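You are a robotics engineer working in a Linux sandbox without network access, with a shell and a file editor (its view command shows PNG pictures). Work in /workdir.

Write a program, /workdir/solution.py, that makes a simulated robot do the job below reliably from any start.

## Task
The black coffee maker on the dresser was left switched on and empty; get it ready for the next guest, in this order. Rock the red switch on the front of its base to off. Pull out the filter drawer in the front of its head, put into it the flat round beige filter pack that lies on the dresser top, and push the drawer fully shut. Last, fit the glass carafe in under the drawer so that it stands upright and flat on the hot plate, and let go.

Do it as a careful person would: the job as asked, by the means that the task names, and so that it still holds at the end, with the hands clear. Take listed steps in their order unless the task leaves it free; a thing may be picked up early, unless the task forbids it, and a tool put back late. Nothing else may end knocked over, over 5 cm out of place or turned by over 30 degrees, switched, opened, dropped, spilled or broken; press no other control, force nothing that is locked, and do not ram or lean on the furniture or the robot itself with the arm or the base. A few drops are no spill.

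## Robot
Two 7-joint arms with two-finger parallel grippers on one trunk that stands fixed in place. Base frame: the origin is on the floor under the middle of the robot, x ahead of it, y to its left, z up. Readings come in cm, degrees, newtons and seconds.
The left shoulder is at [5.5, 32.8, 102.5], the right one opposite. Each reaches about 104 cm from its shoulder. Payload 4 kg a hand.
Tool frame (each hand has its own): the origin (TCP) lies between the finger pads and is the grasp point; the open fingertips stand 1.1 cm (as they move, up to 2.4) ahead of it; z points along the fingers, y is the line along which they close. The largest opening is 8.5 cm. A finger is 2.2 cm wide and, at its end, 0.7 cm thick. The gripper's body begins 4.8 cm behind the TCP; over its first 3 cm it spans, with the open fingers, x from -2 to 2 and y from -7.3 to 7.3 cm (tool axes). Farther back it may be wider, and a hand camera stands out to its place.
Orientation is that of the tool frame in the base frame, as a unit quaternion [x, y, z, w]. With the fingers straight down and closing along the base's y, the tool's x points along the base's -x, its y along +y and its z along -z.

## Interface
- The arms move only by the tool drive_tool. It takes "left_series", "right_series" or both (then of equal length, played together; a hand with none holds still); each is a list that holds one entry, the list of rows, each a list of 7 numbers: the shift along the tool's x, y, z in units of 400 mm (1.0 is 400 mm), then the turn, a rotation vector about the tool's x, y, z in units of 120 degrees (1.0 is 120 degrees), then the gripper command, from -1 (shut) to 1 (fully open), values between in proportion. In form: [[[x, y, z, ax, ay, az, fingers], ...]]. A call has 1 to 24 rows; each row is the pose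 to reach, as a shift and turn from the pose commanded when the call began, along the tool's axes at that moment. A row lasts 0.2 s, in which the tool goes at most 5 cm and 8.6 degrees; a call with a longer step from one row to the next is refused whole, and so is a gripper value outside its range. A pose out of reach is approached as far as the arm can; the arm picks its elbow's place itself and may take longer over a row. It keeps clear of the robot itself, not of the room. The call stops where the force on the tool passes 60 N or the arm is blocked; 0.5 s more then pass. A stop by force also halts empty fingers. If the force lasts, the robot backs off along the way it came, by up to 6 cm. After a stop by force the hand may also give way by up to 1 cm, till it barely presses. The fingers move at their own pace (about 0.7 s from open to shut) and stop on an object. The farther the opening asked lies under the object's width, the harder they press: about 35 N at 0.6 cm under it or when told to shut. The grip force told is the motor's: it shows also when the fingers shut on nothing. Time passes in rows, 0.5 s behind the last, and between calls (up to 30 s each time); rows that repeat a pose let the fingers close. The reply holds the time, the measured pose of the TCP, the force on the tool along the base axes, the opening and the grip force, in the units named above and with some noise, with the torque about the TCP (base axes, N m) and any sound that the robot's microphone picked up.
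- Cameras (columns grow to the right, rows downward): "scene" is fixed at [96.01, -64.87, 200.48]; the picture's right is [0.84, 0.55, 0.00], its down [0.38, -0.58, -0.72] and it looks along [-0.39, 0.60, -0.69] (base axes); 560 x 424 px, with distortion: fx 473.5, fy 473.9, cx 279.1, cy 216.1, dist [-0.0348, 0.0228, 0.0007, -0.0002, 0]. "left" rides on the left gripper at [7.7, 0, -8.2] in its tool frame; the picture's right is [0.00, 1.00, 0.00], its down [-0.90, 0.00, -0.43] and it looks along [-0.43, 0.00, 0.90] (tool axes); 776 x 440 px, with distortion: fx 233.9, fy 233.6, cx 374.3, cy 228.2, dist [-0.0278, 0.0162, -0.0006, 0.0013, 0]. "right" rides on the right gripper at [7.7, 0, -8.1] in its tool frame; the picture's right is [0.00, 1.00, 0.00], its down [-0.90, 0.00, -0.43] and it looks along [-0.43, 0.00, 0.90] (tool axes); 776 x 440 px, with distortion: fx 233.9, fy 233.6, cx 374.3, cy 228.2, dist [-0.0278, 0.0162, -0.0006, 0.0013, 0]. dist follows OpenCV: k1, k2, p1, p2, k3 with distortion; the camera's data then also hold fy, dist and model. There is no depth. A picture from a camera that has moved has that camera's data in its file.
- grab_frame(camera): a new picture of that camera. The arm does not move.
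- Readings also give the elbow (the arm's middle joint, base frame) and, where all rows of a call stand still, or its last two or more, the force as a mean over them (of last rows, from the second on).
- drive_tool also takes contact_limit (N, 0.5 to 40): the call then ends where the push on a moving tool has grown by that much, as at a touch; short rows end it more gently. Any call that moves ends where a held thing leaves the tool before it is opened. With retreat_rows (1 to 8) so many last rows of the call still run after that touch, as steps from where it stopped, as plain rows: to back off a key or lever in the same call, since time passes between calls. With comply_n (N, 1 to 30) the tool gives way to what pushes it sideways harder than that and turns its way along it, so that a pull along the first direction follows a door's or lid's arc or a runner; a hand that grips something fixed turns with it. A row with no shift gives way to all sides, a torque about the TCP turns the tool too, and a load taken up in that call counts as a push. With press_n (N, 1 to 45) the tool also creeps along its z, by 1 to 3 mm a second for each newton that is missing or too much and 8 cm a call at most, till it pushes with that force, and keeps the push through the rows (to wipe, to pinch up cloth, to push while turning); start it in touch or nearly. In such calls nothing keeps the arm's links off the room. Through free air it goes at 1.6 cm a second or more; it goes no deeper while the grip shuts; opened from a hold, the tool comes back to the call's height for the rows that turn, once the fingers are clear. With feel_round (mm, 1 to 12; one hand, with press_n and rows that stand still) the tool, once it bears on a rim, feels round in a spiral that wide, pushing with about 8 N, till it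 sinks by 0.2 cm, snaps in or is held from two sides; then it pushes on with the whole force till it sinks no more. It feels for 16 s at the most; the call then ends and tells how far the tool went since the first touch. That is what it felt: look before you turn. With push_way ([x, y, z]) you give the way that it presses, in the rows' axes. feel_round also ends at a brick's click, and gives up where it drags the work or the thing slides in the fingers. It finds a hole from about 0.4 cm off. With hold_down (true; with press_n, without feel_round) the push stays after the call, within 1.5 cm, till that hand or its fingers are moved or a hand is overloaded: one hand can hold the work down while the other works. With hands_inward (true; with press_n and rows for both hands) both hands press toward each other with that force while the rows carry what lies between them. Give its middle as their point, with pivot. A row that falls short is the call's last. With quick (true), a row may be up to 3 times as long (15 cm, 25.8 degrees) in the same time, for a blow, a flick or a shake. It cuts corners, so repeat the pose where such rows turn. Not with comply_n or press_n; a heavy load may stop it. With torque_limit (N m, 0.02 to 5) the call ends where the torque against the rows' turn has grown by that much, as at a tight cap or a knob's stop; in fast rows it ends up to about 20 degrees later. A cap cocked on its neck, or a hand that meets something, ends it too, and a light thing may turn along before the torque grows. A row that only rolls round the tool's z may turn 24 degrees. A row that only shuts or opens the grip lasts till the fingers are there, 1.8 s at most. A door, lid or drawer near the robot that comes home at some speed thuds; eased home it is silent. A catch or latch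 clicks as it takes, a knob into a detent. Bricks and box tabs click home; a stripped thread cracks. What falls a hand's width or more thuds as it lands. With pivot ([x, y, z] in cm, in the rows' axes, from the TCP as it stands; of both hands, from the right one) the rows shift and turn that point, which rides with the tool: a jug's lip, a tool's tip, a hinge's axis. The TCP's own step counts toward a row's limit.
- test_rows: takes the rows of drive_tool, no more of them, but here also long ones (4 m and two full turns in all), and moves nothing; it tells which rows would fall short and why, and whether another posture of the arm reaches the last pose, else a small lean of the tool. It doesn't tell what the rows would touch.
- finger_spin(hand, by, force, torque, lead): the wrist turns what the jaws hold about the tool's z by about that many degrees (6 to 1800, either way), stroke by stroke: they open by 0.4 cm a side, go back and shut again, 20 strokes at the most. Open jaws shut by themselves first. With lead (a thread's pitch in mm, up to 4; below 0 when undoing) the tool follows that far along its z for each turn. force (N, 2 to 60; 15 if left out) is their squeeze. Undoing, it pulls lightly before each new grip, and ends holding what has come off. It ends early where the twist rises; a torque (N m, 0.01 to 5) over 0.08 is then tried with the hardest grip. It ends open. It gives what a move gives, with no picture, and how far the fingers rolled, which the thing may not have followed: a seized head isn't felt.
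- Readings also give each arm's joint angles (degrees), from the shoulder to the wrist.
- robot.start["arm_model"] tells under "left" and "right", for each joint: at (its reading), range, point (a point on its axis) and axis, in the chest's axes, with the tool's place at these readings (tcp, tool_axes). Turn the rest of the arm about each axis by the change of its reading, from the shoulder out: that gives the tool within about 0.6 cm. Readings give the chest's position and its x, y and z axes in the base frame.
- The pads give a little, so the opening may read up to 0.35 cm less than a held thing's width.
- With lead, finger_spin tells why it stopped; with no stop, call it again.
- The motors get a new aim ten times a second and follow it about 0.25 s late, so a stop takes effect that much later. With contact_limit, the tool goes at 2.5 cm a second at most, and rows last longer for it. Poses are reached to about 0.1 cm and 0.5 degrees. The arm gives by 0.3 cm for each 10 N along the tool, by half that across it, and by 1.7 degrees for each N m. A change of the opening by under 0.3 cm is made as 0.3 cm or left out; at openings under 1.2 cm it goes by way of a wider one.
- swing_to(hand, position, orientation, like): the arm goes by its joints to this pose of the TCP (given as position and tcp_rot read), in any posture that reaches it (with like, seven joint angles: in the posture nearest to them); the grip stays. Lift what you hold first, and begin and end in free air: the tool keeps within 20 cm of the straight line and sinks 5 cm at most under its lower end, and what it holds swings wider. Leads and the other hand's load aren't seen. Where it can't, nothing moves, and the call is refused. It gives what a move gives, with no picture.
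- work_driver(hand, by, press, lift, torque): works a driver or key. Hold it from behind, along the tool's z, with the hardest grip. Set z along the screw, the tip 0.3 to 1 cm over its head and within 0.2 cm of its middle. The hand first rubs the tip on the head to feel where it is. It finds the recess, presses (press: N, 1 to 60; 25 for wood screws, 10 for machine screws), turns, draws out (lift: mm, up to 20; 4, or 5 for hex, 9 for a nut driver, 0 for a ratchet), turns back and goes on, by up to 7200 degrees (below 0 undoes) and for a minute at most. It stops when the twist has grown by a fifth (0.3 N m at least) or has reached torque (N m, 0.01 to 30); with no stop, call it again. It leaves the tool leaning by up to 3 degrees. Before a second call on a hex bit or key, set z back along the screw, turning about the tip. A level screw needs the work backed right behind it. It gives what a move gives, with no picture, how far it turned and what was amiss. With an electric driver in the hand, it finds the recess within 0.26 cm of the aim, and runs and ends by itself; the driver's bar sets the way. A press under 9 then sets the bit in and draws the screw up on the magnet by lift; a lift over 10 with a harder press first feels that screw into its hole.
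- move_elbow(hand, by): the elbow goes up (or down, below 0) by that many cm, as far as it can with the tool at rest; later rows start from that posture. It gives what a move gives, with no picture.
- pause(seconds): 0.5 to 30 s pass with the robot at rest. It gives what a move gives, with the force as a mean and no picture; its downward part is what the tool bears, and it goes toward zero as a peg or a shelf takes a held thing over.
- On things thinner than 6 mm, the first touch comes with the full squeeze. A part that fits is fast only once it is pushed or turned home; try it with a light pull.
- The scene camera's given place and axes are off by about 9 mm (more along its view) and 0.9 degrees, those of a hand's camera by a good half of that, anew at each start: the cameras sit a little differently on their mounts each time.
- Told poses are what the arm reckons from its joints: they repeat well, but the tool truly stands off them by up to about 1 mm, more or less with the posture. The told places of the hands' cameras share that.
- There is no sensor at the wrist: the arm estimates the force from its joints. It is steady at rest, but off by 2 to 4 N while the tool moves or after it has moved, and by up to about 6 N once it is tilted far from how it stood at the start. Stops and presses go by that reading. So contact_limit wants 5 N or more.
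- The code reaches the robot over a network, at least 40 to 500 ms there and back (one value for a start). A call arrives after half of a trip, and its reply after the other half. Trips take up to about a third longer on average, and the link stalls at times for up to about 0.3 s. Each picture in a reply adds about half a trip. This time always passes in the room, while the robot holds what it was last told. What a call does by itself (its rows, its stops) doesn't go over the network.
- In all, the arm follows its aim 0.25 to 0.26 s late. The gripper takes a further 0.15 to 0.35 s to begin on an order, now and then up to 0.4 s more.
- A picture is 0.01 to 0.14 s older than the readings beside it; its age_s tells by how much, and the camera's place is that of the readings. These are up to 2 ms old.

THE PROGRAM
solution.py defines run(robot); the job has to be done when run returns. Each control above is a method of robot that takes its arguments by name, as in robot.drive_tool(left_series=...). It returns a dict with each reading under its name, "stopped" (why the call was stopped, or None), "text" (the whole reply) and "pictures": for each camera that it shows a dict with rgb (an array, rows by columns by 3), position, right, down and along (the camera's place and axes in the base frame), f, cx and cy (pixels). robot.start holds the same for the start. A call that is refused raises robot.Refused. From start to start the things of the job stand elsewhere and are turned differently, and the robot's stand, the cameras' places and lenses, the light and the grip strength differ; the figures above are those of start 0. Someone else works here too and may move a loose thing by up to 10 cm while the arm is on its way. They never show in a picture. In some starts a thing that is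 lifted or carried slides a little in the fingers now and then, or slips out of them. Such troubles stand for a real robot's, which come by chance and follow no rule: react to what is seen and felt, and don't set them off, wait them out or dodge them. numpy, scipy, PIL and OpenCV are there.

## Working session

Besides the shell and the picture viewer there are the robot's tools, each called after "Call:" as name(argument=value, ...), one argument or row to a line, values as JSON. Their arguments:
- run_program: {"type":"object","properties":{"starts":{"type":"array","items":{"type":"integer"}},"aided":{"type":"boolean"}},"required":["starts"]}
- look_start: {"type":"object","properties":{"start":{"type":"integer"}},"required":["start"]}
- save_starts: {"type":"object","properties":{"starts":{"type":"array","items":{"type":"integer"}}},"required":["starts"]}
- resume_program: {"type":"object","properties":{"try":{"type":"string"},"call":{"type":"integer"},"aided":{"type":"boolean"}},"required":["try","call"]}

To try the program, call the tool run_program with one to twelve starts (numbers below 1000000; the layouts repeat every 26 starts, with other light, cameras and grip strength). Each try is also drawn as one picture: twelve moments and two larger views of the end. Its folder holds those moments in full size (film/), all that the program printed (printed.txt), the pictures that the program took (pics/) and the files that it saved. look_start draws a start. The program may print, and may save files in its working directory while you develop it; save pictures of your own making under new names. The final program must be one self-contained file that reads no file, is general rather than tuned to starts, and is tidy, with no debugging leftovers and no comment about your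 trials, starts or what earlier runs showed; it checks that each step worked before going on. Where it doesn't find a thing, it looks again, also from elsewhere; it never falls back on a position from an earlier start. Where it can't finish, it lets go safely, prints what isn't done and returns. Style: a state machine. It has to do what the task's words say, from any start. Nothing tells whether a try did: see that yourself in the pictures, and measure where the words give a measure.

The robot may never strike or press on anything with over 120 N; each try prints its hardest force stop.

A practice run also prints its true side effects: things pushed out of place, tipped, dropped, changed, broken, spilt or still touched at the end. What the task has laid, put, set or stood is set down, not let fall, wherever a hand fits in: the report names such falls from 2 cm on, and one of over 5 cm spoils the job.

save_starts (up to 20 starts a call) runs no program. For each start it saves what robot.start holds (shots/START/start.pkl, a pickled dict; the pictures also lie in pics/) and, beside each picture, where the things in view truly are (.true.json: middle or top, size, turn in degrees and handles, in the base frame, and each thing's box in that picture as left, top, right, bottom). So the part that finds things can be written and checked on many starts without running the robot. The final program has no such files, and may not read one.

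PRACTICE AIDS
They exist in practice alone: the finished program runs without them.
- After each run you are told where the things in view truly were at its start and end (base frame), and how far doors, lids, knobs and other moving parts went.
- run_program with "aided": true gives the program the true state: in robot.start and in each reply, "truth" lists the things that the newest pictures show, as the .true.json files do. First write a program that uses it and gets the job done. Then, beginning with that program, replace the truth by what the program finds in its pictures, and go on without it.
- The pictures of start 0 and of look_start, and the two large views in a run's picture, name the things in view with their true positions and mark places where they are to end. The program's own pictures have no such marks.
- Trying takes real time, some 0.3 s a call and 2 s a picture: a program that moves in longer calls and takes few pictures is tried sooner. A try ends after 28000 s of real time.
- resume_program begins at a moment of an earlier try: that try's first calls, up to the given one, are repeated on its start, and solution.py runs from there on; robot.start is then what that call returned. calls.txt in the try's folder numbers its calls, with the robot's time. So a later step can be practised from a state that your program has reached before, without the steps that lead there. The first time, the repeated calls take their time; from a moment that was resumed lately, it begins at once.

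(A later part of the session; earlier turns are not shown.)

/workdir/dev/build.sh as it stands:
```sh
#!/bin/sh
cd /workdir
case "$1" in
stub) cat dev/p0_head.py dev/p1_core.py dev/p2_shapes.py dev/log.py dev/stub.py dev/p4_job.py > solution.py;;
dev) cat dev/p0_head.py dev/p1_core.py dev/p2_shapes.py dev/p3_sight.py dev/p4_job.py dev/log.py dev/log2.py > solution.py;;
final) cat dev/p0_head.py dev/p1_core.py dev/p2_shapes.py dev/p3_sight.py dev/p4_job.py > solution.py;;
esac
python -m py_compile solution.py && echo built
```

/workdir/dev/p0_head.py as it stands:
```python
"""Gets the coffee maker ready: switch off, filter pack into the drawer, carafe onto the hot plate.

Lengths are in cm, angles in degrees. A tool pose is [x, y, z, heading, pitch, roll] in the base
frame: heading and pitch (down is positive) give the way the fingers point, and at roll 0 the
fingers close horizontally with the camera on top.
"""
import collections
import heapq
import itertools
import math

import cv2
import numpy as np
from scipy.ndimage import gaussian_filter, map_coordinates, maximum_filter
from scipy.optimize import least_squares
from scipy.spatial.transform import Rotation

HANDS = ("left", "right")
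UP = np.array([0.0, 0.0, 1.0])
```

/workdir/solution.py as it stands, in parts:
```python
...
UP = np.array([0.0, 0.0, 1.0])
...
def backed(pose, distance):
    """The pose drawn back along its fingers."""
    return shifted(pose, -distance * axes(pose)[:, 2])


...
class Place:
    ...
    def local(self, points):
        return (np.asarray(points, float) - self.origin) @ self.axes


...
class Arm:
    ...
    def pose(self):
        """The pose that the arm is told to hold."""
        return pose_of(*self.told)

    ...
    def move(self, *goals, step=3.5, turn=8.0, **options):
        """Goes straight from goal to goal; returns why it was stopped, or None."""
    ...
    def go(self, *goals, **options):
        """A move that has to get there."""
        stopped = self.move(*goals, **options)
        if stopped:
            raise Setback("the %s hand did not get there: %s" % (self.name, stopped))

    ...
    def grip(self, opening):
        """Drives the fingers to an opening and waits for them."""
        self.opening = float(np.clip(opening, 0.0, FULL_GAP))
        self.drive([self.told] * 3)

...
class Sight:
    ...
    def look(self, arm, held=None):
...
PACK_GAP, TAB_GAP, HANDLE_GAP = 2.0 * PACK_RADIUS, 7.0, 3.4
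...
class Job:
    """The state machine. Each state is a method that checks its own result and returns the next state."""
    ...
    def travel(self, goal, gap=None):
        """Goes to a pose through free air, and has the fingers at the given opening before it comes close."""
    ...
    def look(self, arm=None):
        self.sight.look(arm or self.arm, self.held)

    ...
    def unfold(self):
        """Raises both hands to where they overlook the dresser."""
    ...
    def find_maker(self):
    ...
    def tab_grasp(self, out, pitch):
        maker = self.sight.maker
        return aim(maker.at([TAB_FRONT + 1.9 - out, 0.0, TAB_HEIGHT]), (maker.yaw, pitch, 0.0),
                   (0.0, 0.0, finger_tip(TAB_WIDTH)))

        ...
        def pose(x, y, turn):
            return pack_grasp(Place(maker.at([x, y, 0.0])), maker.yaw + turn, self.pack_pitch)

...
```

```bash
cd /workdir && cat dev/stub.py dev/log.py dev/fake.py dev/cam.py; ls runs shots | head -80
```

```text
class Sight:
    def __init__(self, robot):
        self.robot = robot; self.maker = self.pack = self.carafe = None; self.out = 0.; self.lamp_on = None; self.seen = set(); self.cal = set()
        KNOWN.update({t['name']: t for t in robot.start['truth']})
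    def calibrated(self, arm): return arm.name in self.cal
    def take_hold(self, arm): pass
    def begin_calibration(self, arm): pass
    def end_calibration(self, arm): self.cal.add(arm.name)
    def look(self, arm, held=None):
        name = arm if isinstance(arm, str) else arm.name
        if name != 'scene': ARMS[name] = arm
        who = [f.function for f in inspect.stack(0)[2:6] if f.function not in ('look', 'look_from')][0]
        rep = snap(self.robot, name, who, held=held)
        names = {t['name'] for t in rep['truth']}
        KNOWN.update({t['name']: t for t in rep['truth']})
        M, P, C = truth(None, None, who)
        self.seen = {k for k, n in (('pack', 'regular coffee filter pack'), ('carafe', 'coffee carafe'), ('maker', 'coffee maker hot plate')) if n in names}
        if 'maker' in self.seen or self.maker: self.maker = M
        if 'pack' in self.seen: self.pack = P
        if 'carafe' in self.seen: self.carafe = C
        self.out = KNOWN['coffee maker filter drawer']['now']; self.lamp_on = KNOWN['coffee maker switch']['now'] > 0
        self.lean = KNOWN['coffee carafe']['tilt']


import pickle, inspect, warnings
warnings.filterwarnings('ignore', 'Gimbal')
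_LOG = open('log.txt', 'w', buffering=1)
def log(*a): print(*a, file=_LOG)
_read = Arm.read
def _logread(self, reply):
    _read(self, reply)
    who = [f.function for f in inspect.stack(0)[1:7] if f.function not in ('drive', 'move', 'go', '_logread', 'follow')][:2]
    extra = ' | '.join(l[:130] for l in reply['text'].split('\n') if not l.startswith(('left_', 'right_', 't:', 'chest')) and 'allow a turn' not in l and 'stops so far' not in l)
    log('%s %5.1f %-22s %s F%s g%.2f q%s %s' % (self.name[0], reply['t'], '<'.join(who), np.round(pose_of(self.position, self.rotation), 2).tolist(), self.force.tolist(), self.gap, self.joints.round().astype(int).tolist(), 'e%s %s' % (self.elbow.round().astype(int).tolist(), extra)))
Arm.read = _logread
_n = [0]
ARMS = {}
def snap(robot, cam, tag='', **extra):
    rep = robot.grab_frame(camera=cam); pic = rep['pictures'][cam]
    if cam in ARMS: extra.update(position=ARMS[cam].position, quat=ARMS[cam].rotation.as_quat(), gap=ARMS[cam].gap, opening=ARMS[cam].opening)
    pickle.dump({'pic': pic, 'rep': {k: v for k, v in rep.items() if k != 'pictures'}, 'cam': cam, **extra}, open(f'snap_{_n[0]:02d}_{tag}.pkl', 'wb')); _n[0] += 1
    return rep
KNOWN = {}
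def truth(robot, cam='scene', tag='', say=False):
    if robot:
        rep = snap(robot, cam, tag) if cam else robot.start
        KNOWN.update({t['name']: t for t in rep.get('truth', [])})
    d = KNOWN; h = d['coffee maker hot plate']; c = d['coffee carafe']; p = d['regular coffee filter pack']
    maker = Place(np.array(h['top']) - [0, 0, 2.5], h['yaw'] + 90)
    car = Place(np.array(c['centre']) - [0, 0, 4.9] + 2.08 * level(c['yaw']), c['yaw'])
    pack = Place(np.array(p['centre']) - [0, 0, .7])
    line = ('TRUTH', tag, 'maker', maker.origin, maker.yaw, d.get('coffee maker', {}).get('tilt'), 'sw', d['coffee maker switch']['now'], 'dr', d['coffee maker filter drawer']['now'], 'pack', maker.local(pack.origin).round(2), p['tilt'], 'car', maker.local(car.origin).round(2), car.yaw, c['tilt'])
    log(*line)
    if say: print(*line)
    return maker, pack, car
"""Kinematic stand-in for the robot: checks the planning on all layouts without the simulator."""
import sys,pickle,time,os,numpy as np
os.chdir('/tmp')
src=''.join(open('/workdir/dev/'+f).read() for f in('p0_head.py','p1_core.py','p2_shapes.py','p4_job.py'))
exec(src)
class World: pass
class Fake:
    class Refused(Exception): pass
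    def __init__(s,n,jit=None):
        s.start=pickle.load(open(f'/workdir/shots/{n}/start.pkl','rb'))
        import json,glob
        d={t['name']:t for t in json.load(open(glob.glob(f'/workdir/shots/{n}/**/*scene.true.json',recursive=True)[0]))['things']} if 0 else {t['name']:t for t in load_truth(n)}
        h=d['coffee maker hot plate'];c=d['coffee carafe'];p=d['regular coffee filter pack']
        s.M=Place(np.array(h['top'])-[0,0,2.5],h['yaw']+90);s.C=Place(np.array(c['centre'])-[0,0,4.9]+2.08*level(c['yaw']),c['yaw']);s.P=Place(np.array(p['centre'])-[0,0,.7])
        if jit is not None:
            rng=np.random.default_rng(jit*100+n)
            for _ in range(1000):
                P=Place(s.P.origin+level(rng.uniform(0,360))*rng.uniform(0,10)*(jit%2));C=Place(s.C.origin+level(rng.uniform(0,360))*rng.uniform(3,10)*(1-jit%2),s.C.yaw+(rng.uniform(0,360) if jit>=10 else 0))
                ob=base_solids(s.M)+room_solids(s.M);pl,cl=s.M.local(P.origin),s.M.local(C.origin)
                if min(o.distance(P.origin+UP) for o in ob+glass_solids(C))>4.5 and min(o.distance(C.origin+UP) for o in ob)>6 and min(o.distance(C.at([-8.6,0,2])) for o in ob)>1.5 and pl[0]>-24 and cl[0]>-23.5 and cl[1]>-37: s.P,s.C=P,C;break
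        s.r=dict(s.start);s.out=0;s.on=True;s.job=None;s.held=None;s.ev=[];s.rows=0;s.minc=9
    def reply(s,h,p,R,gap=None):
        s.r[h+'_position']=p;s.r[h+'_tcp_rot']=R.as_quat();s.r['text']='';s.r['stopped']=None
        if gap is not None:s.r[h+'_finger_gap']=gap
        a=s.job.arms[h=='right'];s.r[h+'_elbow']=a.posture(pose_of(p,R)[None])[1][0] if abs(R.as_matrix()[2,2])<.99 else s.r[h+'_elbow']
        return dict(s.r)
    def swing_to(s,hand,position,orientation,like): return s.reply(hand,np.array(position),Rotation.from_quat(orientation))
    def drive_tool(s,**k):
        h='left' if 'left_series' in k else 'right';rows=np.array(k[h+'_series'][0]);s.rows+=len(rows)
        st=np.diff(np.vstack([np.zeros(7),rows]),axis=0);assert np.linalg.norm(st[:,:3],axis=1).max()*40<5 and np.linalg.norm(st[:,3:6],axis=1).max()*120<8.6
        p0=np.array(s.r[h+'_position']);R0=Rotation.from_quat(s.r[h+'_tcp_rot']);r=rows[-1]
        p=p0+R0.apply(r[:3]*40);R=R0*Rotation.from_rotvec(r[3:6]*120,degrees=True);gap=(r[6]+1)/2*8.5
        if 'hold_down' in k:s.ev.append('H%d/%d'%tuple(pose_of(p,R)[3:5].round()))
        tip=p+R.apply([0,0,1.5]);l=s.M.local(tip)
        if s.held and s.held[2]==h:
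            n,w=s.held[:2]
            if gap>w:
                if n=='P' and s.M.local(s.P.origin)[2]>10:s.P=Place(np.r_[s.P.origin[:2],s.M.origin[2]+14.7])
                s.held=None
            else:
                gap=w
                if n=='P':s.P=Place(p+R.apply(s.held[3]))
                elif n=='C':s.C=Place(p+R.apply(s.held[3]),pose_of(p,R)[3]+s.held[4])
                else:s.out=float(np.clip(-5.9-l[0],0,10))
        elif gap<s.r[h+'_finger_gap']-.2:
            if gap<7 and np.linalg.norm(tip-s.P.origin)<2:s.held=('P',7.1,h,R.inv().apply(s.P.origin-p));gap=7.1;s.ev.append('P'+h[0]+'%d/%d'%tuple(pose_of(p,R)[3:5].round()))
            elif gap<1 and np.linalg.norm(tip-s.C.at(HANDLE_GRIP))<1:s.held=('C',1.15,h,R.inv().apply(s.C.origin-p),s.C.yaw-pose_of(p,R)[3]);gap=1.15;s.ev.append('C'+h[0]+'%d/%d s%d'%(*pose_of(p,R)[3:5].round(),round(wrap(-s.held[4]))))
            elif gap<5 and np.linalg.norm(l-[-5.9-s.out,0,17.2])<1.5:s.held=('D',5,h);gap=5;s.ev.append('D'+h[0])
        if not s.held and gap<.1:
            if np.linalg.norm(l-[-7.5,-4,2.9])<1.3 and s.on:s.on=False;s.ev.append('S'+h[0]+'%d'%pose_of(p,R)[3].round())
            if 0:s.out=min(s.out,max(0,-7.8-l[0]-.9))
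        if s.held and s.held[0]=='P' and abs(l[2]-17.5)<1.5 and abs(l[0]+10)<2 and s.ev[-1][0]!='E':s.ev.append('E%d/%d'%tuple(pose_of(p,R)[3:5].round()))
        return s.reply(h,p,R,gap)
def load_truth(n):
    import json,glob
    j=json.load(open(glob.glob(f'/workdir/shots/{n}/**/*scene*.true.json',recursive=True)[0]))
    return j if isinstance(j,list) else j['things']
class Sight:
    def __init__(s,r): s.r=r;s.maker=s.pack=s.carafe=None;s.out=0;s.seen=set();s.cal=set();s.looks=0
    def calibrated(s,a):return a.name in s.cal
    lean=0
    def take_hold(s,a):pass
    def begin_calibration(s,a):s.n=s.looks
    def end_calibration(s,a):s.cal.add(a.name);s.r.ev.append('cal%s%d'%(a.name[0],s.looks-s.n))
    def look(s,a,held=None):
        r=s.r;s.maker,s.pack,s.carafe,s.out,s.lamp_on=r.M,r.P,r.C,r.out,r.on;s.seen={'pack','carafe','maker'};s.looks+=1;s.grip_shift=np.zeros(3)
if __name__=='__main__':
    jit=int(sys.argv[1]) if len(sys.argv)>1 and sys.argv[1]!='-' else None
    for n in (map(int,sys.argv[2:]) if len(sys.argv)>2 else range(26)):
        r=Fake(n,jit);pl=r.M.local(r.P.origin)[:2].round();cl=r.M.local(r.C.origin)[:2].round();cy=round(wrap(r.C.yaw-r.M.yaw));r.job=Job(r);t=time.time()
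        import io,contextlib
        o=io.StringIO()
        with contextlib.redirect_stdout(o): r.job.run()
        print(n,pl,cl,cy,' '.join(r.ev),'y%d'%wrap(r.C.yaw-r.M.yaw),'| %d looks %.0fs %.0fs'%(r.job.sight.looks,r.rows*.2,time.time()-t),o.getvalue().replace('The coffee maker is ready.\n','').replace('\n',' / ')[:260],flush=True)
import numpy as np, cv2, pickle, glob, itertools
from scipy.spatial.transform import Rotation as Rot
from scipy.optimize import least_squares
class Cam:
    def __init__(s,pic,fix=None):
        s.rgb=pic['rgb']; s.p0=np.array(pic['position'],float)
        s.R0=Rot.from_matrix(np.column_stack([pic['right'],pic['down'],pic['along']])).as_matrix()
        s.K=np.array([[pic['f'],0,pic['cx']],[0,pic.get('fy',pic['f']),pic['cy']],[0,0,1.]]); s.d=np.array(pic.get('dist',np.zeros(5)),float)
        s.set(np.zeros(6) if fix is None else fix)
    def set(s,f):
        s.p=s.p0+s.R0@f[:3]; s.R=s.R0@Rot.from_rotvec(f[3:]).as_matrix()
    def proj(s,P):
        Q=(np.atleast_2d(P)-s.p)@s.R; x,y=Q[:,0]/Q[:,2],Q[:,1]/Q[:,2]; r=x*x+y*y; k1,k2,p1,p2,k3=s.d
        g=1+r*(k1+r*(k2+r*k3))
        return np.column_stack([(x*g+2*p1*x*y+p2*(r+2*x*x))*s.K[0,0]+s.K[0,2],(y*g+p1*(r+2*y*y)+2*p2*x*y)*s.K[1,1]+s.K[1,2]])
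    def norm(s,uv):
        n=cv2.undistortPointsIter(np.array(uv,float).reshape(-1,1,2),s.K,s.d,None,None,(3,30,1e-9)).reshape(-1,2)
        n=np.column_stack([n,np.ones(len(n))]); return n/np.linalg.norm(n,axis=1)[:,None]
    def ray(s,uv): return s.norm(uv)@s.R.T
    def onz(s,uv,z):
        d=s.ray(uv); return s.p+d*((z-s.p[2])/d[:,2])[:,None]
    def onplane(s,uv,ax,v):
        d=s.ray(uv); return s.p+d*((v-s.p[ax])/d[:,ax])[:,None]
def tri(obs):
    A=np.zeros((3,3));b=np.zeros(3)
    for c,uv in obs:
        d=c.ray(uv)[0];M=np.eye(3)-np.outer(d,d);A+=M;b+=M@c.p
    P=np.linalg.solve(A,b)
    return P,[round(float(np.linalg.norm(c.proj(P)[0]-uv)),1) for c,uv in obs]
def load(run): return [Cam(pickle.load(open(f,'rb'))['pic']) for f in sorted(glob.glob(f'{run}/snap_*.pkl'))]
def calib(cams,verbose=True):
    sift=cv2.SIFT_create(contrastThreshold=0.015)
    F=[]
    for c in cams:
        g=cv2.cvtColor(c.rgb,cv2.COLOR_RGB2GRAY); g=(255*(g/255.)**.6).astype(np.uint8)
        k,d=sift.detectAndCompute(g,None); F.append((np.array([x.pt for x in k]),d))
    M=[]
    for i,j in itertools.combinations(range(len(cams)),2):
        m=cv2.BFMatcher().knnMatch(F[i][1],F[j][1],k=2)
        m=[a for a,b in m if a.distance<.75*b.distance]
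        if not m: continue
        a=F[i][0][[x.queryIdx for x in m]];b=F[j][0][[x.trainIdx for x in m]]
        keep=np.linalg.norm(a-b,axis=1)>4
        if keep.sum(): M.append((i,j,cams[i].norm(a[keep]),cams[j].norm(b[keep])))
    def res(f,M):
        for c in cams:c.set(f)
        out=[]
        for i,j,a,b in M:
            t=cams[j].p-cams[i].p;a=a@cams[i].R.T;b=b@cams[j].R.T
            na=np.cross(t,a);nb=np.cross(t,b)
            out.append(234*np.sum(na*b,1)/np.sqrt(np.sum(na*na,1)+np.sum(nb*nb,1)))
        return out
    f=np.zeros(6)
    for th in (8,3,1.2):
        M2=[(i,j,a[np.abs(r)<th],b[np.abs(r)<th]) for (i,j,a,b),r in zip(M,res(f,M))]
        r=least_squares(lambda f:np.r_[np.concatenate(res(f,M2)),f[:3]/.5*.4,f[3:]/.01*.4],f,loss='cauchy',f_scale=th/3,x_scale=[1,1,1,.02,.02,.02]);f=r.x
        if verbose:print(len(r.fun),np.median(np.abs(r.fun)).round(2),f[:3].round(2),np.degrees(f[3:]).round(2),(np.sqrt(np.diag(np.linalg.inv(r.jac.T@r.jac)))*.4*[1,1,1,57,57,57]).round(2))
    for c in cams:c.set(f)
    return f
runs:
002_start1
004_start0
005_start0
006_start0
007_start0
008_start7
009_start7
010_start7
011_start7
012_start7
013_start0
013_start10
013_start22
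013_start6
014_start10

shots:
0
1
10
11
12
13
14
15
16
17
18
19
2
20
21
22
23
24
25
3
4
5
6
7
8
9
```

```bash
cd /workdir && sed -n 285,380p dev/p4_job.py
```

```text
    def plan_switch(self, *left_out):
        def rate(arm, turn, pitch):
            solids = self.obstacles(arm, "base", *left_out)
            return (arm.clearance(self.rocker_stroke(turn, pitch), solids, gap=0.0, touch=self.only("base")),
                    abs(turn) / 25.0 + abs(pitch - 30.0) / 15.0)
        return self.best(list(itertools.product(range(-50, 51, 10), (25, 30, 35))), rate)

    def switch_off(self):
        if self.plan_switch() is None:
            if self.plan_switch("pack"):
                return self.shift_pack
            if self.plan_switch("pack", "glass", "handle"):
                return self.shift_carafe
        choice = self.take_turn(self.plan_switch(), "press the switch")
        arm = self.arm
        self.look_from([(-17, -4, 15, choice[0], choice[1])])
        choice = self.take_turn(self.plan_switch(), "press the switch")
        self.travel(self.rocker_stroke(*choice)[0], gap=0.0)
        self.look()
        for ahead, deeper in ((0.0, 0.0), (0.0, 0.25), (0.2, 0.25), (-0.2, 0.35), (0.1, 0.55)):
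            if self.sight.lamp_on is False:
                break
            start, over, on, rocked, free = self.rocker_stroke(*choice, ahead, deeper)
            arm.go(over, step=1.5)
            arm.go(on, rocked, step=0.2)
            arm.go(free, start, step=1.5)
            self.look()
        if self.sight.lamp_on is not False:
            raise Setback("the lamp has not gone out")
        return self.done(SWITCH)

    # ------------------------------------------------------------ states: the drawer

    def steady(self):
        """Has the other hand press on the machine's top if it reaches it, since the machine slides easily."""
        helper, maker = self.other(self.arm), self.sight.maker
        solids = [self.arm.body(), Solid(maker, (-45, -7, 12), (-8, 7, 32))] + self.only(*set(self.solids()) - {"head"})

        def way(turn, pitch):
            side = -math.copysign(3.5, turn)
            on = lowest_corner(maker.at([-2.0, side, MAKER_TOP + 0.6]), maker.yaw + turn, pitch, 0.0)
            return [shifted(backed(on, 3.0), 3.0 * UP), on]

        def rate(arm, turn, pitch):
            return (arm.clearance(way(turn, pitch), solids, gap=0.0, touch=self.only("head")) / 3.0,
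                    abs(pitch - 20.0) / 20.0 + abs(turn) / 90.0)
        turns = [side * turn for side in (-1, 1) for turn in (45, 55, 65, 75)]
        plan = self.best(list(itertools.product(turns, (8, 14, 20))), rate, [helper])
        if plan:
            over, on = way(*plan.choice)
            self.steadying = True
            self.travel(over, 0.0, helper)
            helper.go(on, step=1.2)
            helper.hold_down(12.0)

    def stop_steadying(self):
        if self.steadying:
            helper = self.other(self.arm)
            if helper.position[2] < self.sight.maker.origin[2] + MAKER_TOP + 3.0:
                helper.move(shifted(helper.pose, 3.0 * UP), step=1.0)
            self.travel(self.rest_pose(helper), arm=helper)
            self.steadying = False

    def tab_grasp(self, out, pitch, sink=0.0):
        maker = self.sight.maker
        return aim(maker.at([TAB_FRONT + 1.9 - out, 0.0, TAB_HEIGHT - sink]), (maker.yaw, pitch, 0.0),
                   (0.0, 0.0, finger_tip(TAB_WIDTH)))

    def slide_drawer(self, goal):
        """Takes the drawer by its tab and draws it to one of its stops, in stages, watching that the machine stays."""
        def rate(arm, pitch):
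            way = [self.tab_grasp(0.0, pitch), self.tab_grasp(DRAWER_TRAVEL + STAND_OFF, pitch)]
            return arm.clearance(way, self.obstacles(arm, "drawer", "head"), gap=TAB_GAP), abs(pitch - 12.0) / 20.0
        pitch, = self.take_turn(self.best([(12,), (20,), (28,)], rate), "take the drawer's tab")
        arm, sight = self.arm, self.sight
        self.travel(self.tab_grasp(sight.out + STAND_OFF, pitch), TAB_GAP)
        self.look()
        self.steady()
        arm.go(self.tab_grasp(sight.out, pitch), step=1.5)
        arm.grip(0.0)
        if abs(arm.gap - TAB_WIDTH) > 0.6:
            raise Setback("the fingers missed the drawer's tab")
        stood, sink = sight.maker, 0.0 if self.steadying else 0.25
        stops = np.linspace(sight.out, goal + math.copysign(0.35, goal - 1.0), 2 if self.steadying else 6)
        for out in stops[1:]:
            arm.go(self.tab_grasp(out, pitch, sink), step=0.5)
            sight.out = float(np.clip(out, 0.0, DRAWER_TRAVEL))
            if not self.steadying:
                self.look()
                if np.linalg.norm(sight.maker.origin - stood.origin) > 1.2:
                    sight.maker = stood
                    arm.go(self.tab_grasp(sight.out, pitch), step=0.5)
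                    raise Setback("the machine slides instead of its drawer")
        arm.grip(TAB_GAP)
        arm.go(self.tab_grasp(goal + STAND_OFF, pitch))
        self.stop_steadying()
```

```bash
cd /workdir && cat dev/e8.py dev/sheet.py dev/zoom.py dev/kin.py; ls runs/013_start10 | head -50; cat runs/014_start10/printed.txt | head -30
```

```text
def run(robot):
    J = Job(robot); a = J.arm; ARMS['left'] = a; a.opening = 0
    for x in J.arms: J.rest_bodies[x.name] = x.body()
    J.look(); S = J.sight; x0 = S.maker.origin.copy()
    def say(tag):
        J.look(); print(tag, 'm %.1f %.1f yaw %.0f tilt %s out %.1f' % (*(S.maker.origin - x0)[:2], S.maker.yaw, KNOWN['coffee maker']['tilt'] if 'coffee maker' in KNOWN else '?', S.out), a.force)
    for step, sink, pitch in ((.7, 0, 20), (.25, 0, 20), (.7, .1, 20), (.4, .1, 12)):
        M = S.maker
        pose = lambda out: aim(M.at([TAB_FRONT - out, 0, TAB_HEIGHT + sink * (out - 5)]), (M.yaw, pitch, 0), (0, 0, 2.4))
        a.go(pose(12)); a.go(pose(10.5)); print('--', step, sink, pitch, a.force)
        for out in (8.5, 7, 5.5):
            a.go(pose(out), step=step); say('push %.1f' % out)
        a.go(shifted(a.pose, [-5, 0, 0])); a.grip(7); J.look()
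        a.go(J.tab_grasp(S.out + 4, pitch)); a.go(J.tab_grasp(S.out, pitch)); a.grip(0)
        back = (S.maker.origin - x0)[0]
        a.go(J.tab_grasp(10.1 + max(back, 0), pitch), step=.5); say('pulled')
        a.grip(7); a.go(backed(a.pose, 5)); a.grip(0); J.look()
import sys,glob,pickle
from PIL import Image,ImageDraw
def sheet(files,out,cols=2,crop=None,scale=1):
    ims=[]
    for f in files:
        im=Image.fromarray(pickle.load(open(f,'rb'))['pic']['rgb']) if f.endswith('pkl') else Image.open(f).convert('RGB')
        if crop: im=im.crop(crop)
        if scale!=1: im=im.resize((int(im.width*scale),int(im.height*scale)),Image.LANCZOS)
        ImageDraw.Draw(im).text((4,4),f[-34:],fill=(0,255,0)); ims.append(im)
    w=max(i.width for i in ims);h=max(i.height for i in ims)
    W=Image.new('RGB',(w*cols,h*((len(ims)+cols-1)//cols)))
    for j,im in enumerate(ims): W.paste(im,(w*(j%cols),h*(j//cols)))
    W.save(out)
if __name__=='__main__':
    import argparse
    a=argparse.ArgumentParser();a.add_argument('f',nargs='+');a.add_argument('-o',default='pics/v.png');a.add_argument('-c',type=int,default=2);a.add_argument('-s',type=float,default=1);a.add_argument('--crop',default=None)
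    a=a.parse_args();sheet(a.f,a.o,a.c,a.crop and tuple(map(int,a.crop.split(','))),a.s)
import sys,pickle,numpy as np,cv2
def zoom(rgb,box,s,gam=.6,step=10):
    x0,y0,x1,y1=box
    im=(255*(rgb[y0:y1,x0:x1]/255.)**gam).astype(np.uint8)
    im=cv2.resize(im,None,fx=s,fy=s,interpolation=cv2.INTER_CUBIC)
    for x in range(-(-x0//step)*step,x1,step):
        u=int((x-x0+.5)*s); cv2.line(im,(u,0),(u,6),(0,255,0))
        if x%(2*step)==0: cv2.putText(im,str(x),(u-12,18),0,.38,(0,255,0))
    for y in range(-(-y0//step)*step,y1,step):
        v=int((y-y0+.5)*s); cv2.line(im,(0,v),(6,v),(0,255,0))
        if y%(2*step)==0: cv2.putText(im,str(y),(8,v+4),0,.38,(0,255,0))
    return im
def tile(ims,cols,out='pics/v.png'):
    h=max(i.shape[0] for i in ims);w=max(i.shape[1] for i in ims)
    W=np.zeros((h*(-(-len(ims)//cols)),w*cols,3),np.uint8)
    for j,i in enumerate(ims): W[h*(j//cols):h*(j//cols)+i.shape[0],w*(j%cols):w*(j%cols)+i.shape[1]]=i
    cv2.imwrite(out,W[...,::-1])
import numpy as np, math
from scipy.spatial.transform import Rotation as Rot
class Kin:
    def __init__(s, m, chest=(0,0,102.48)):
        s.at=np.radians(m['at']); s.lo,s.hi=np.radians(np.array(m['range']).T)
        s.pt=np.array(m['point'])+chest; s.ax=np.array(m['axis']); s.ax/=np.linalg.norm(s.ax,axis=1)[:,None]
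        s.tcp=np.array(m['tcp'])+chest; s.R0=Rot.from_matrix(np.array(m['tool_axes']).T).as_matrix()
        s.K=[np.array([[0,-a[2],a[1]],[a[2],0,-a[0]],[-a[1],a[0],0]]) for a in s.ax]; s.K2=[k@k for k in s.K]
    def fk(s,q):
        R=np.eye(3);t=np.zeros(3);P=np.empty((7,3));A=np.empty((7,3))
        for i in range(7):
            P[i]=R@s.pt[i]+t;A[i]=R@s.ax[i];d=q[i]-s.at[i]
            R=R@(np.eye(3)+math.sin(d)*s.K[i]+(1-math.cos(d))*s.K2[i]); t=P[i]-R@s.pt[i]
        return R@s.tcp+t,R@s.R0,P,A
    def ik(s,p,R,q,margin=4,it=60,centre=0.):
        q=np.array(q,float);m=math.radians(margin)
        for _ in range(it):
            pp,RR,P,A=s.fk(q)
            e=np.r_[(p-pp)/30,Rot.from_matrix(R@RR.T).as_rotvec()]
            if np.abs(e).max()<1e-3 and not centre: return q,True
            J=np.vstack([np.cross(A,pp-P).T/30,A.T])
            free=np.ones(7)
            for _ in range(2):
                Jf=J*free
                dq=Jf.T@np.linalg.solve(Jf@Jf.T+2e-3*np.eye(6),e)
                blk=((q<=s.lo+m+1e-6)&(dq<0))|((q>=s.hi-m-1e-6)&(dq>0))
                if not blk.any():break
                free[blk]=0
            dq*=min(1,.4/max(np.abs(dq).max(),1e-9))
            q=np.clip(q+dq,s.lo+m,s.hi-m)
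        return q,np.abs(e).max()<3e-3
    def all(s,p,R,n=60,seed=0):
        rng=np.random.default_rng(seed);out=[]
        for k in range(n):
            q,ok=s.ik(np.array(p,float),R,rng.uniform(s.lo,s.hi))
            if ok: out.append(q)
        return out
calls.txt
film
film.png
log.txt
pics
printed.txt
snap_00_find_maker.pkl
snap_01_find_maker.pkl
snap_02_calibrate.pkl
snap_03_calibrate.pkl
snap_04_calibrate.pkl
snap_05_switch_off.pkl
snap_06_switch_off.pkl
snap_07_switch_off.pkl
snap_08_open_drawer.pkl
snap_09_open_drawer.pkl
snap_10_close_in.pkl
snap_11_close_in.pkl
snap_12_take_pack.pkl
snap_13_lower_pack.pkl
snap_14_lower_pack.pkl
snap_15_shut_drawer.pkl
snap_16_shut_drawer.pkl
snap_17_shut_drawer.pkl
snap_18_shut_drawer.pkl
snap_19_calibrate.pkl
snap_20_calibrate.pkl
snap_21_close_in.pkl
snap_22_close_in.pkl
snap_23_take_carafe.pkl
snap_24_fit_carafe.pkl
snap_25_fit_carafe.pkl
snap_26_set_carafe_down.pkl
solution.py
-- 0.7 0 20 [-4.2  2.  -3.9]
push 8.5 m 1.3 0.0 yaw 0 tilt 0 out 9.8 [-9.3  1.  -2.6]
push 7.0 m 1.5 0.0 yaw 0 tilt 0 out 8.6 [-9.   0.2 -1.2]
push 5.5 m 2.7 0.1 yaw 0 tilt 0 out 8.1 [-5.8  1.   0.3]
pulled m -2.0 0.1 yaw 0 tilt 0 out 8.1 [-2.   1.  -3.1]
-- 0.25 0 20 [-4.2 -0.1 -2.5]
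push 8.5 m -2.0 0.1 yaw 0 tilt 0 out 8.1 [-3.3  1.2 -3.8]
push 7.0 m -0.9 0.0 yaw 0 tilt 0 out 8.1 [-9.   1.   0.5]
push 5.5 m 0.3 0.0 yaw 0 tilt 0 out 7.8 [-8.3  3.  -2.1]
pulled m -2.2 -0.1 yaw 0 tilt 0 out 7.8 [ 1.2  2.8 -3.1]
-- 0.7 0.1 20 [-4.2  1.4 -3.5]
push 8.5 m -2.2 -0.1 yaw 0 tilt 0 out 7.8 [-3.7  0.8 -1.5]
push 7.0 m -1.5 -0.1 yaw 0 tilt 0 out 7.8 [-6.3  2.1 -1.9]
push 5.5 m 0.0 -0.1 yaw -1 tilt 0 out 7.8 [-5.   0.3 -1. ]
pulled m -2.2 0.0 yaw -1 tilt 0 out 7.8 [ 0.2  3.2 -2.8]
-- 0.4 0.1 12 [-4.9  0.8 -3.9]
push 8.5 m -2.2 0.0 yaw -1 tilt 0 out 7.8 [-2.9  1.7 -2.5]
push 7.0 m -1.5 -0.1 yaw -1 tilt 0 out 7.8 [-7.1  0.5 -2.2]
push 5.5 m -0.1 -0.1 yaw -1 tilt 0 out 7.7 [-8.3  1.4 -1.6]
pulled m -2.5 -0.1 yaw -1 tilt 0 out 7.7 [ 0.3  4.4 -2.7]
```

View /workdir/start0/pics/000_scene.png

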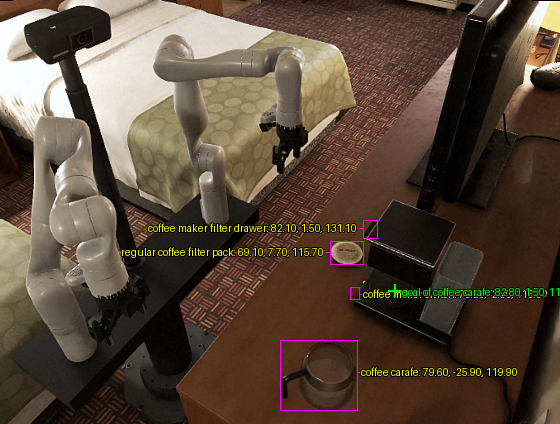

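```bash
cd /workdir && cat > dev/e9.py <<'EOF'
def run(robot):
    J = Job(robot); J.unfold(); S = J.sight; S.cal = {'left', 'right'}
    J.look('scene'); J.find_maker(); a = J.arm
    if S.maker.origin[1] > -20: a = J.arm = J.arms[0]
    M = S.maker; x0 = M.origin.copy(); pitch = 12
    J.travel(J.tab_grasp(6, pitch), TAB_GAP)
    out = []
    def say(tag):
        J.look('scene'); out.append('%s m%.1f d%.1f z%.1f F%.0f,%.0f' % (tag, M.local(S.maker.origin)[0], S.out, M.local(S.maker.origin)[2], *(a.force @ M.axes)[[0, 2]])); S.maker = M
    S.maker = M
    a.go(J.tab_grasp(0, pitch), step=1.5); a.grip(0); say('g')
    def press(goal, n):
        down = a.told[1].inv().apply(-UP)
        g = J.tab_grasp(goal, pitch); g[2] = a.pose[2]
        st = a.move(g, step=.5, press_n=n, push_way=down.tolist())
        a.told = a.position, a.rotation
        say('%s/%s dz%.2f%s' % (goal, n, a.position[2] - J.tab_grasp(0, pitch)[2], '' if not st else ' ' + st[:20]))
    press(5, 5); press(10.3, 3); press(5, 8); press(-.35, 8)
    a.grip(TAB_GAP); a.go(backed(a.pose, 6)); say('end')
    print(' | '.join(out))
EOF
dev/build.sh stub && cat dev/e9.py >> solution.py
```

```text
built
```

Call:
run_program(
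  starts=[10,22,1,2],
  aided=true,
)

```text
start 10: the program ran to its end; ended at 47 s after 24 calls; force stops 0; side effects: none; picture: runs/015_start10/film.png
truly, at the start (base frame, cm): coffee maker switch middle [66.2, -2.5, 116.3], turned to 12.0 degrees (shut -12.0, open 12.0); coffee maker filter drawer middle [72.1, 1.5, 131.1], slid to 0.0 (shut 0.0, open 10.0); regular coffee filter pack middle [59.2, 11.2, 115.7], turned -173.0 degrees; coffee carafe middle [70.6, -21.1, 119.9], turned 148.0 degrees; coffee maker hot plate top [72.8, 1.5, 117.5], turned -90.0 degrees; top dresser drawer middle [62.3, 46.3, 90.7], slid to 0.0 (shut 0.0, open 35.2); television power key middle [71.4, 19.6, 126.0], slid to -0.0 (shut 0.0, open 0.2); television channel up key middle [71.4, 19.6, 129.0], slid to -0.0 (shut 0.0, open 0.2); television channel down key middle [71.4, 19.6, 132.0], slid to -0.0 (shut 0.0, open 0.2); television volume up key middle [71.4, 19.6, 135.0], slid to -0.0 (shut 0.0, open 0.2); television volume down key middle [71.4, 19.6, 138.0], slid to -0.0 (shut 0.0, open 0.2)
truly, at the end (base frame, cm): coffee maker switch middle [66.3, -2.7, 116.3], turned to 12.0 degrees (shut -12.0, open 12.0); coffee maker filter drawer middle [72.2, 1.3, 131.1], slid to 0.0 (shut 0.0, open 10.0); regular coffee filter pack middle [59.2, 11.2, 115.7], turned -173.0 degrees; coffee carafe middle [70.6, -21.1, 119.9], turned 148.0 degrees; coffee maker hot plate top [72.9, 1.3, 117.5], turned -90.0 degrees; coffee maker middle [77.1, 1.3, 125.8], turned -90.0 degrees; television channel down key middle [71.4, 19.6, 132.0], slid to -0.0 (shut 0.0, open 0.2); television volume up key middle [71.4, 19.6, 135.0], slid to -0.0 (shut 0.0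, open 0.2); television channel up key middle [71.4, 19.6, 129.0], slid to -0.0 (shut 0.0, open 0.2); television volume down key middle [71.4, 19.6, 138.0], slid to -0.0 (shut 0.0, open 0.2); television power key middle [71.4, 19.6, 126.0], slid to -0.0 (shut 0.0, open 0.2); coffee maker water tank middle [83.7, 1.4, 125.2], turned -90.0 degrees; coffee maker cord middle [97.4, -9.6, 115.6]; boxed coffee portion middle [86.3, -31.0, 119.4], turned -90.0 degrees
truly, parts that move: coffee maker switch turns from -12 (shut) to 12 (open) degrees: 12 at the start, 12 to 12 on the way, 12 at the end; coffee maker filter drawer slides from 0 (shut) to 100 (open) mm: 0 at the start, 0 to 100 on the way, 0 at the end; top dresser drawer slides from 0 (shut) to 352 (open) mm: 0 at the start, 0 to 0 on the way, 0 at the end; television power key slides from 0 (shut) to 2 (open) mm: -0 at the start, -0 to -0 on the way, -0 at the end; television channel up key slides from 0 (shut) to 2 (open) mm: -0 at the start, -0 to -0 on the way, -0 at the end; television channel down key slides from 0 (shut) to 2 (open) mm: -0 at the start, -0 to -0 on the way, -0 at the end; television volume up key slides from 0 (shut) to 2 (open) mm: -0 at the start, -0 to -0 on the way, -0 at the end; television volume down key slides from 0 (shut) to 2 (open) mm: -0 at the start, -0 to -0 on the way, -0 at the end
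g m0.0 d0.0 z0.0 F-4,-3 | 5/5 dz-0.04 m-0.1 d4.9 z0.0 F-0,5 | 10.3/3 dz-0.10 m-0.1 d10.0 z0.0 F-1,3 | 5/8 dz-0.03 m-0.1 d5.2 z0.0 F-6,7 | -0.35/8 dz-0.06 m0.1 d-0.0 z0.0 F-14,8 | end m0.1 d0.0 z0.0 F-3,-5

start 22: the program ran to its end; ended at 42 s after 24 calls; force stops 0; side effects: none; picture: runs/015_start22/film.png
truly, at the start (base frame, cm): coffee maker switch middle [55.6, -52.1, 116.3], turned to 12.0 degrees (shut -12.0, open 12.0); coffee maker filter drawer middle [62.7, -53.5, 131.1], slid to 0.0 (shut 0.0, open 10.0); regular coffee filter pack middle [60.4, -36.2, 115.7], turned -44.0 degrees; coffee carafe middle [33.2, -60.1, 119.9], turned -33.0 degrees; coffee maker hot plate top [63.1, -54.0, 117.5], turned -135.0 degrees; boxed coffee portion middle [49.7, -86.5, 119.4], turned -135.0 degrees; coffee caddy middle [50.9, -87.7, 120.3], turned -135.0 degrees; boxed coffee portion middle [50.9, -87.7, 119.4], turned -135.0 degrees; boxed coffee portion middle [52.1, -88.9, 119.4], turned -135.0 degrees
truly, at the end (base frame, cm): coffee maker switch middle [55.7, -52.1, 116.3], turned to 12.0 degrees (shut -12.0, open 12.0); coffee maker filter drawer middle [62.7, -53.5, 131.1], slid to 0.0 (shut 0.0, open 10.0); regular coffee filter pack middle [60.4, -36.2, 115.7], turned -44.0 degrees; brewer basket top [63.2, -54.0, 129.7], turned -135.0 degrees; coffee carafe middle [33.2, -60.1, 119.9], turned -33.0 degrees; coffee maker hot plate top [63.2, -54.0, 117.5], turned -135.0 degrees; coffee maker middle [66.1, -57.0, 125.8], turned -135.0 degrees; television channel down key middle [75.0, -40.1, 132.0], slid to -0.0 (shut 0.0, open 0.2); television volume up key middle [75.0, -40.1, 135.0], slid to -0.0 (shut 0.0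, open 0.2); television channel up key middle [75.0, -40.1, 129.0], slid to -0.0 (shut 0.0, open 0.2); television volume down key middle [75.0, -40.1, 138.0], slid to -0.0 (shut 0.0, open 0.2); television power key middle [75.0, -40.1, 126.0], slid to -0.0 (shut 0.0, open 0.2); coffee maker water tank middle [70.8, -61.7, 125.2], turned -135.0 degrees; boxed coffee portion middle [49.7, -86.5, 119.4], turned -135.0 degrees
truly, parts that move: coffee maker switch turns from -12 (shut) to 12 (open) degrees: 12 at the start, 12 to 12 on the way, 12 at the end; coffee maker filter drawer slides from 0 (shut) to 100 (open) mm: 0 at the start, 0 to 100 on the way, 0 at the end; television volume down key slides from 0 (shut) to 2 (open) mm: -0 at the start, -0 to -0 on the way, -0 at the end; television volume up key slides from 0 (shut) to 2 (open) mm: -0 at the start, -0 to -0 on the way, -0 at the end; television channel down key slides from 0 (shut) to 2 (open) mm: -0 at the start, -0 to -0 on the way, -0 at the end; television channel up key slides from 0 (shut) to 2 (open) mm: -0 at the start, -0 to -0 on the way, -0 at the end; television power key slides from 0 (shut) to 2 (open) mm: -0 at the start, -0 to -0 on the way, -0 at the end
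g m0.0 d0.0 z0.0 F4,-0 | 5/5 dz0.00 m0.0 d4.8 z0.0 F4,5 | 10.3/3 dz-0.04 m-0.1 d10.0 z0.0 F7,2 | 5/8 dz0.00 m0.0 d5.2 z0.0 F-1,8 | -0.35/8 dz-0.03 m0.1 d-0.0 z0.0 F-6,8 | end m0.1 d0.0 z0.0 F2,-0

start 1: the program ran to its end; ended at 52 s after 24 calls; force stops 0; side effects: none; picture: runs/015_start1/film.png
truly, at the start (base frame, cm): coffee maker switch middle [76.2, -2.5, 116.3], turned to 12.0 degrees (shut -12.0, open 12.0); coffee maker filter drawer middle [82.1, 1.5, 131.1], slid to 0.0 (shut 0.0, open 10.0); regular coffee filter pack middle [65.5, 10.5, 115.7], turned 135.0 degrees; coffee carafe middle [74.7, -25.4, 119.9], turned 1.0 degrees; coffee maker hot plate top [82.8, 1.5, 117.5], turned -90.0 degrees; top dresser drawer middle [72.3, 46.3, 90.7], slid to 0.0 (shut 0.0, open 35.2)
truly, at the end (base frame, cm): coffee maker switch middle [76.3, -2.6, 116.3], turned to 12.0 degrees (shut -12.0, open 12.0); coffee maker filter drawer middle [82.3, 1.5, 131.1], slid to 0.0 (shut 0.0, open 10.0); regular coffee filter pack middle [65.5, 10.5, 115.7], turned 135.0 degrees; coffee carafe middle [74.7, -25.4, 119.9], turned 1.0 degrees; coffee maker hot plate top [82.9, 1.5, 117.5], turned -90.0 degrees; coffee maker middle [87.1, 1.5, 125.8], turned -90.0 degrees; television channel down key middle [81.4, 19.6, 132.0], slid to -0.0 (shut 0.0, open 0.2); television volume up key middle [81.4, 19.6, 135.0], slid to -0.0 (shut 0.0, open 0.2); television channel up key middle [81.4, 19.6, 129.0], slid to -0.0 (shut 0.0, open 0.2); television volume down key middle [81.4, 19.6, 138.0], slid to -0.0 (shut 0.0, open 0.2); coffee maker water tank middle [93.8, 1.5, 125.2], turned -90.0 degrees; coffee maker cord middle [107.5,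 -9.5, 115.6]; boxed coffee portion middle [96.3, -31.0, 119.4], turned -90.0 degrees
truly, parts that move: coffee maker switch turns from -12 (shut) to 12 (open) degrees: 12 at the start, 12 to 12 on the way, 12 at the end; coffee maker filter drawer slides from 0 (shut) to 100 (open) mm: 0 at the start, 0 to 100 on the way, 0 at the end; top dresser drawer slides from 0 (shut) to 352 (open) mm: 0 at the start, 0 to 0 on the way, 0 at the end; television volume down key slides from 0 (shut) to 2 (open) mm: -0 at the start, -0 to -0 on the way, -0 at the end; television volume up key slides from 0 (shut) to 2 (open) mm: -0 at the start, -0 to -0 on the way, -0 at the end; television channel down key slides from 0 (shut) to 2 (open) mm: -0 at the start, -0 to -0 on the way, -0 at the end; television channel up key slides from 0 (shut) to 2 (open) mm: -0 at the start, -0 to -0 on the way, -0 at the end; television power key slides from 0 (shut) to 2 (open) mm: -0 at the start, -0 to -0 on the way, -0 at the end
g m0.0 d0.0 z0.0 F2,-0 | 5/5 dz0.02 m0.0 d4.8 z0.0 F6,4 | 10.3/3 dz0.02 m-0.1 d10.0 z0.0 F7,1 | 5/8 dz-0.01 m-0.1 d5.5 z0.0 F-3,6 | -0.35/8 dz-0.05 m0.1 d-0.0 z0.0 F-4,7 | end m0.1 d0.0 z0.0 F3,1

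start 2: the program ran to its end; ended at 55 s after 24 calls; force stops 0; side effects: none; picture: runs/015_start2/film.png
truly, at the start (base frame, cm): coffee maker switch middle [71.2, 2.5, 116.3], turned to 12.0 degrees (shut -12.0, open 12.0); coffee maker filter drawer middle [77.1, 6.5, 131.1], slid to 0.0 (shut 0.0, open 10.0); regular coffee filter pack middle [60.2, 14.0, 115.7], turned -115.0 degrees; coffee carafe middle [78.0, -17.0, 119.9], turned -31.0 degrees; coffee maker hot plate top [77.8, 6.5, 117.5], turned -90.0 degrees; top dresser drawer middle [67.3, 51.3, 90.7], slid to 0.0 (shut 0.0, open 35.2); television channel down key middle [76.4, 24.6, 132.0], slid to -0.0 (shut 0.0, open 0.2)
truly, at the end (base frame, cm): coffee maker switch middle [71.2, 2.6, 116.3], turned to 12.0 degrees (shut -12.0, open 12.0); coffee maker filter drawer middle [77.2, 6.6, 131.1], slid to 0.0 (shut 0.0, open 10.0); regular coffee filter pack middle [60.2, 14.0, 115.7], turned -115.0 degrees; coffee carafe middle [78.0, -17.0, 119.9], turned -31.0 degrees; coffee maker hot plate top [77.9, 6.6, 117.5], turned -90.0 degrees; coffee maker middle [82.1, 6.6, 125.8], turned -90.0 degrees; television channel down key middle [76.4, 24.6, 132.0], slid to -0.0 (shut 0.0, open 0.2); television volume up key middle [76.4, 24.6, 135.0], slid to -0.0 (shut 0.0, open 0.2); television channel up key middle [76.4, 24.6, 129.0], slid to -0.0 (shut 0.0, open 0.2); television volume down key middle [76.4, 24.6, 138.0], slid to -0.0 (shut 0.0, open 0.2); television power key middle [76.4, 24.6, 126.0], slid to -0.0 (shut 0.0, open 0.2); coffee maker water tank middle [88.7, 6.6, 125.2], turned -90.0 degrees; coffee maker cord middle [102.4, -4.5, 115.6]; boxed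 coffee portion middle [91.3, -26.0, 119.4], turned -90.0 degrees
truly, parts that move: coffee maker switch turns from -12 (shut) to 12 (open) degrees: 12 at the start, 12 to 12 on the way, 12 at the end; coffee maker filter drawer slides from 0 (shut) to 100 (open) mm: 0 at the start, 0 to 100 on the way, 0 at the end; top dresser drawer slides from 0 (shut) to 352 (open) mm: 0 at the start, 0 to 0 on the way, 0 at the end; television channel down key slides from 0 (shut) to 2 (open) mm: -0 at the start, -0 to -0 on the way, -0 at the end; television volume down key slides from 0 (shut) to 2 (open) mm: -0 at the start, -0 to -0 on the way, -0 at the end; television volume up key slides from 0 (shut) to 2 (open) mm: -0 at the start, -0 to -0 on the way, -0 at the end; television channel up key slides from 0 (shut) to 2 (open) mm: -0 at the start, -0 to -0 on the way, -0 at the end; television power key slides from 0 (shut) to 2 (open) mm: -0 at the start, -0 to -0 on the way, -0 at the end
g m0.0 d-0.0 z0.0 F-2,-2 | 5/5 dz0.01 m0.0 d4.9 z0.0 F2,4 | 10.3/3 dz0.05 m-0.1 d10.0 z0.0 F5,3 | 5/8 dz0.03 m-0.1 d5.1 z0.0 F-2,8 | -0.35/8 dz-0.02 m0.1 d-0.0 z0.0 F-7,7 | end m0.1 d0.0 z0.0 F2,-2
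```

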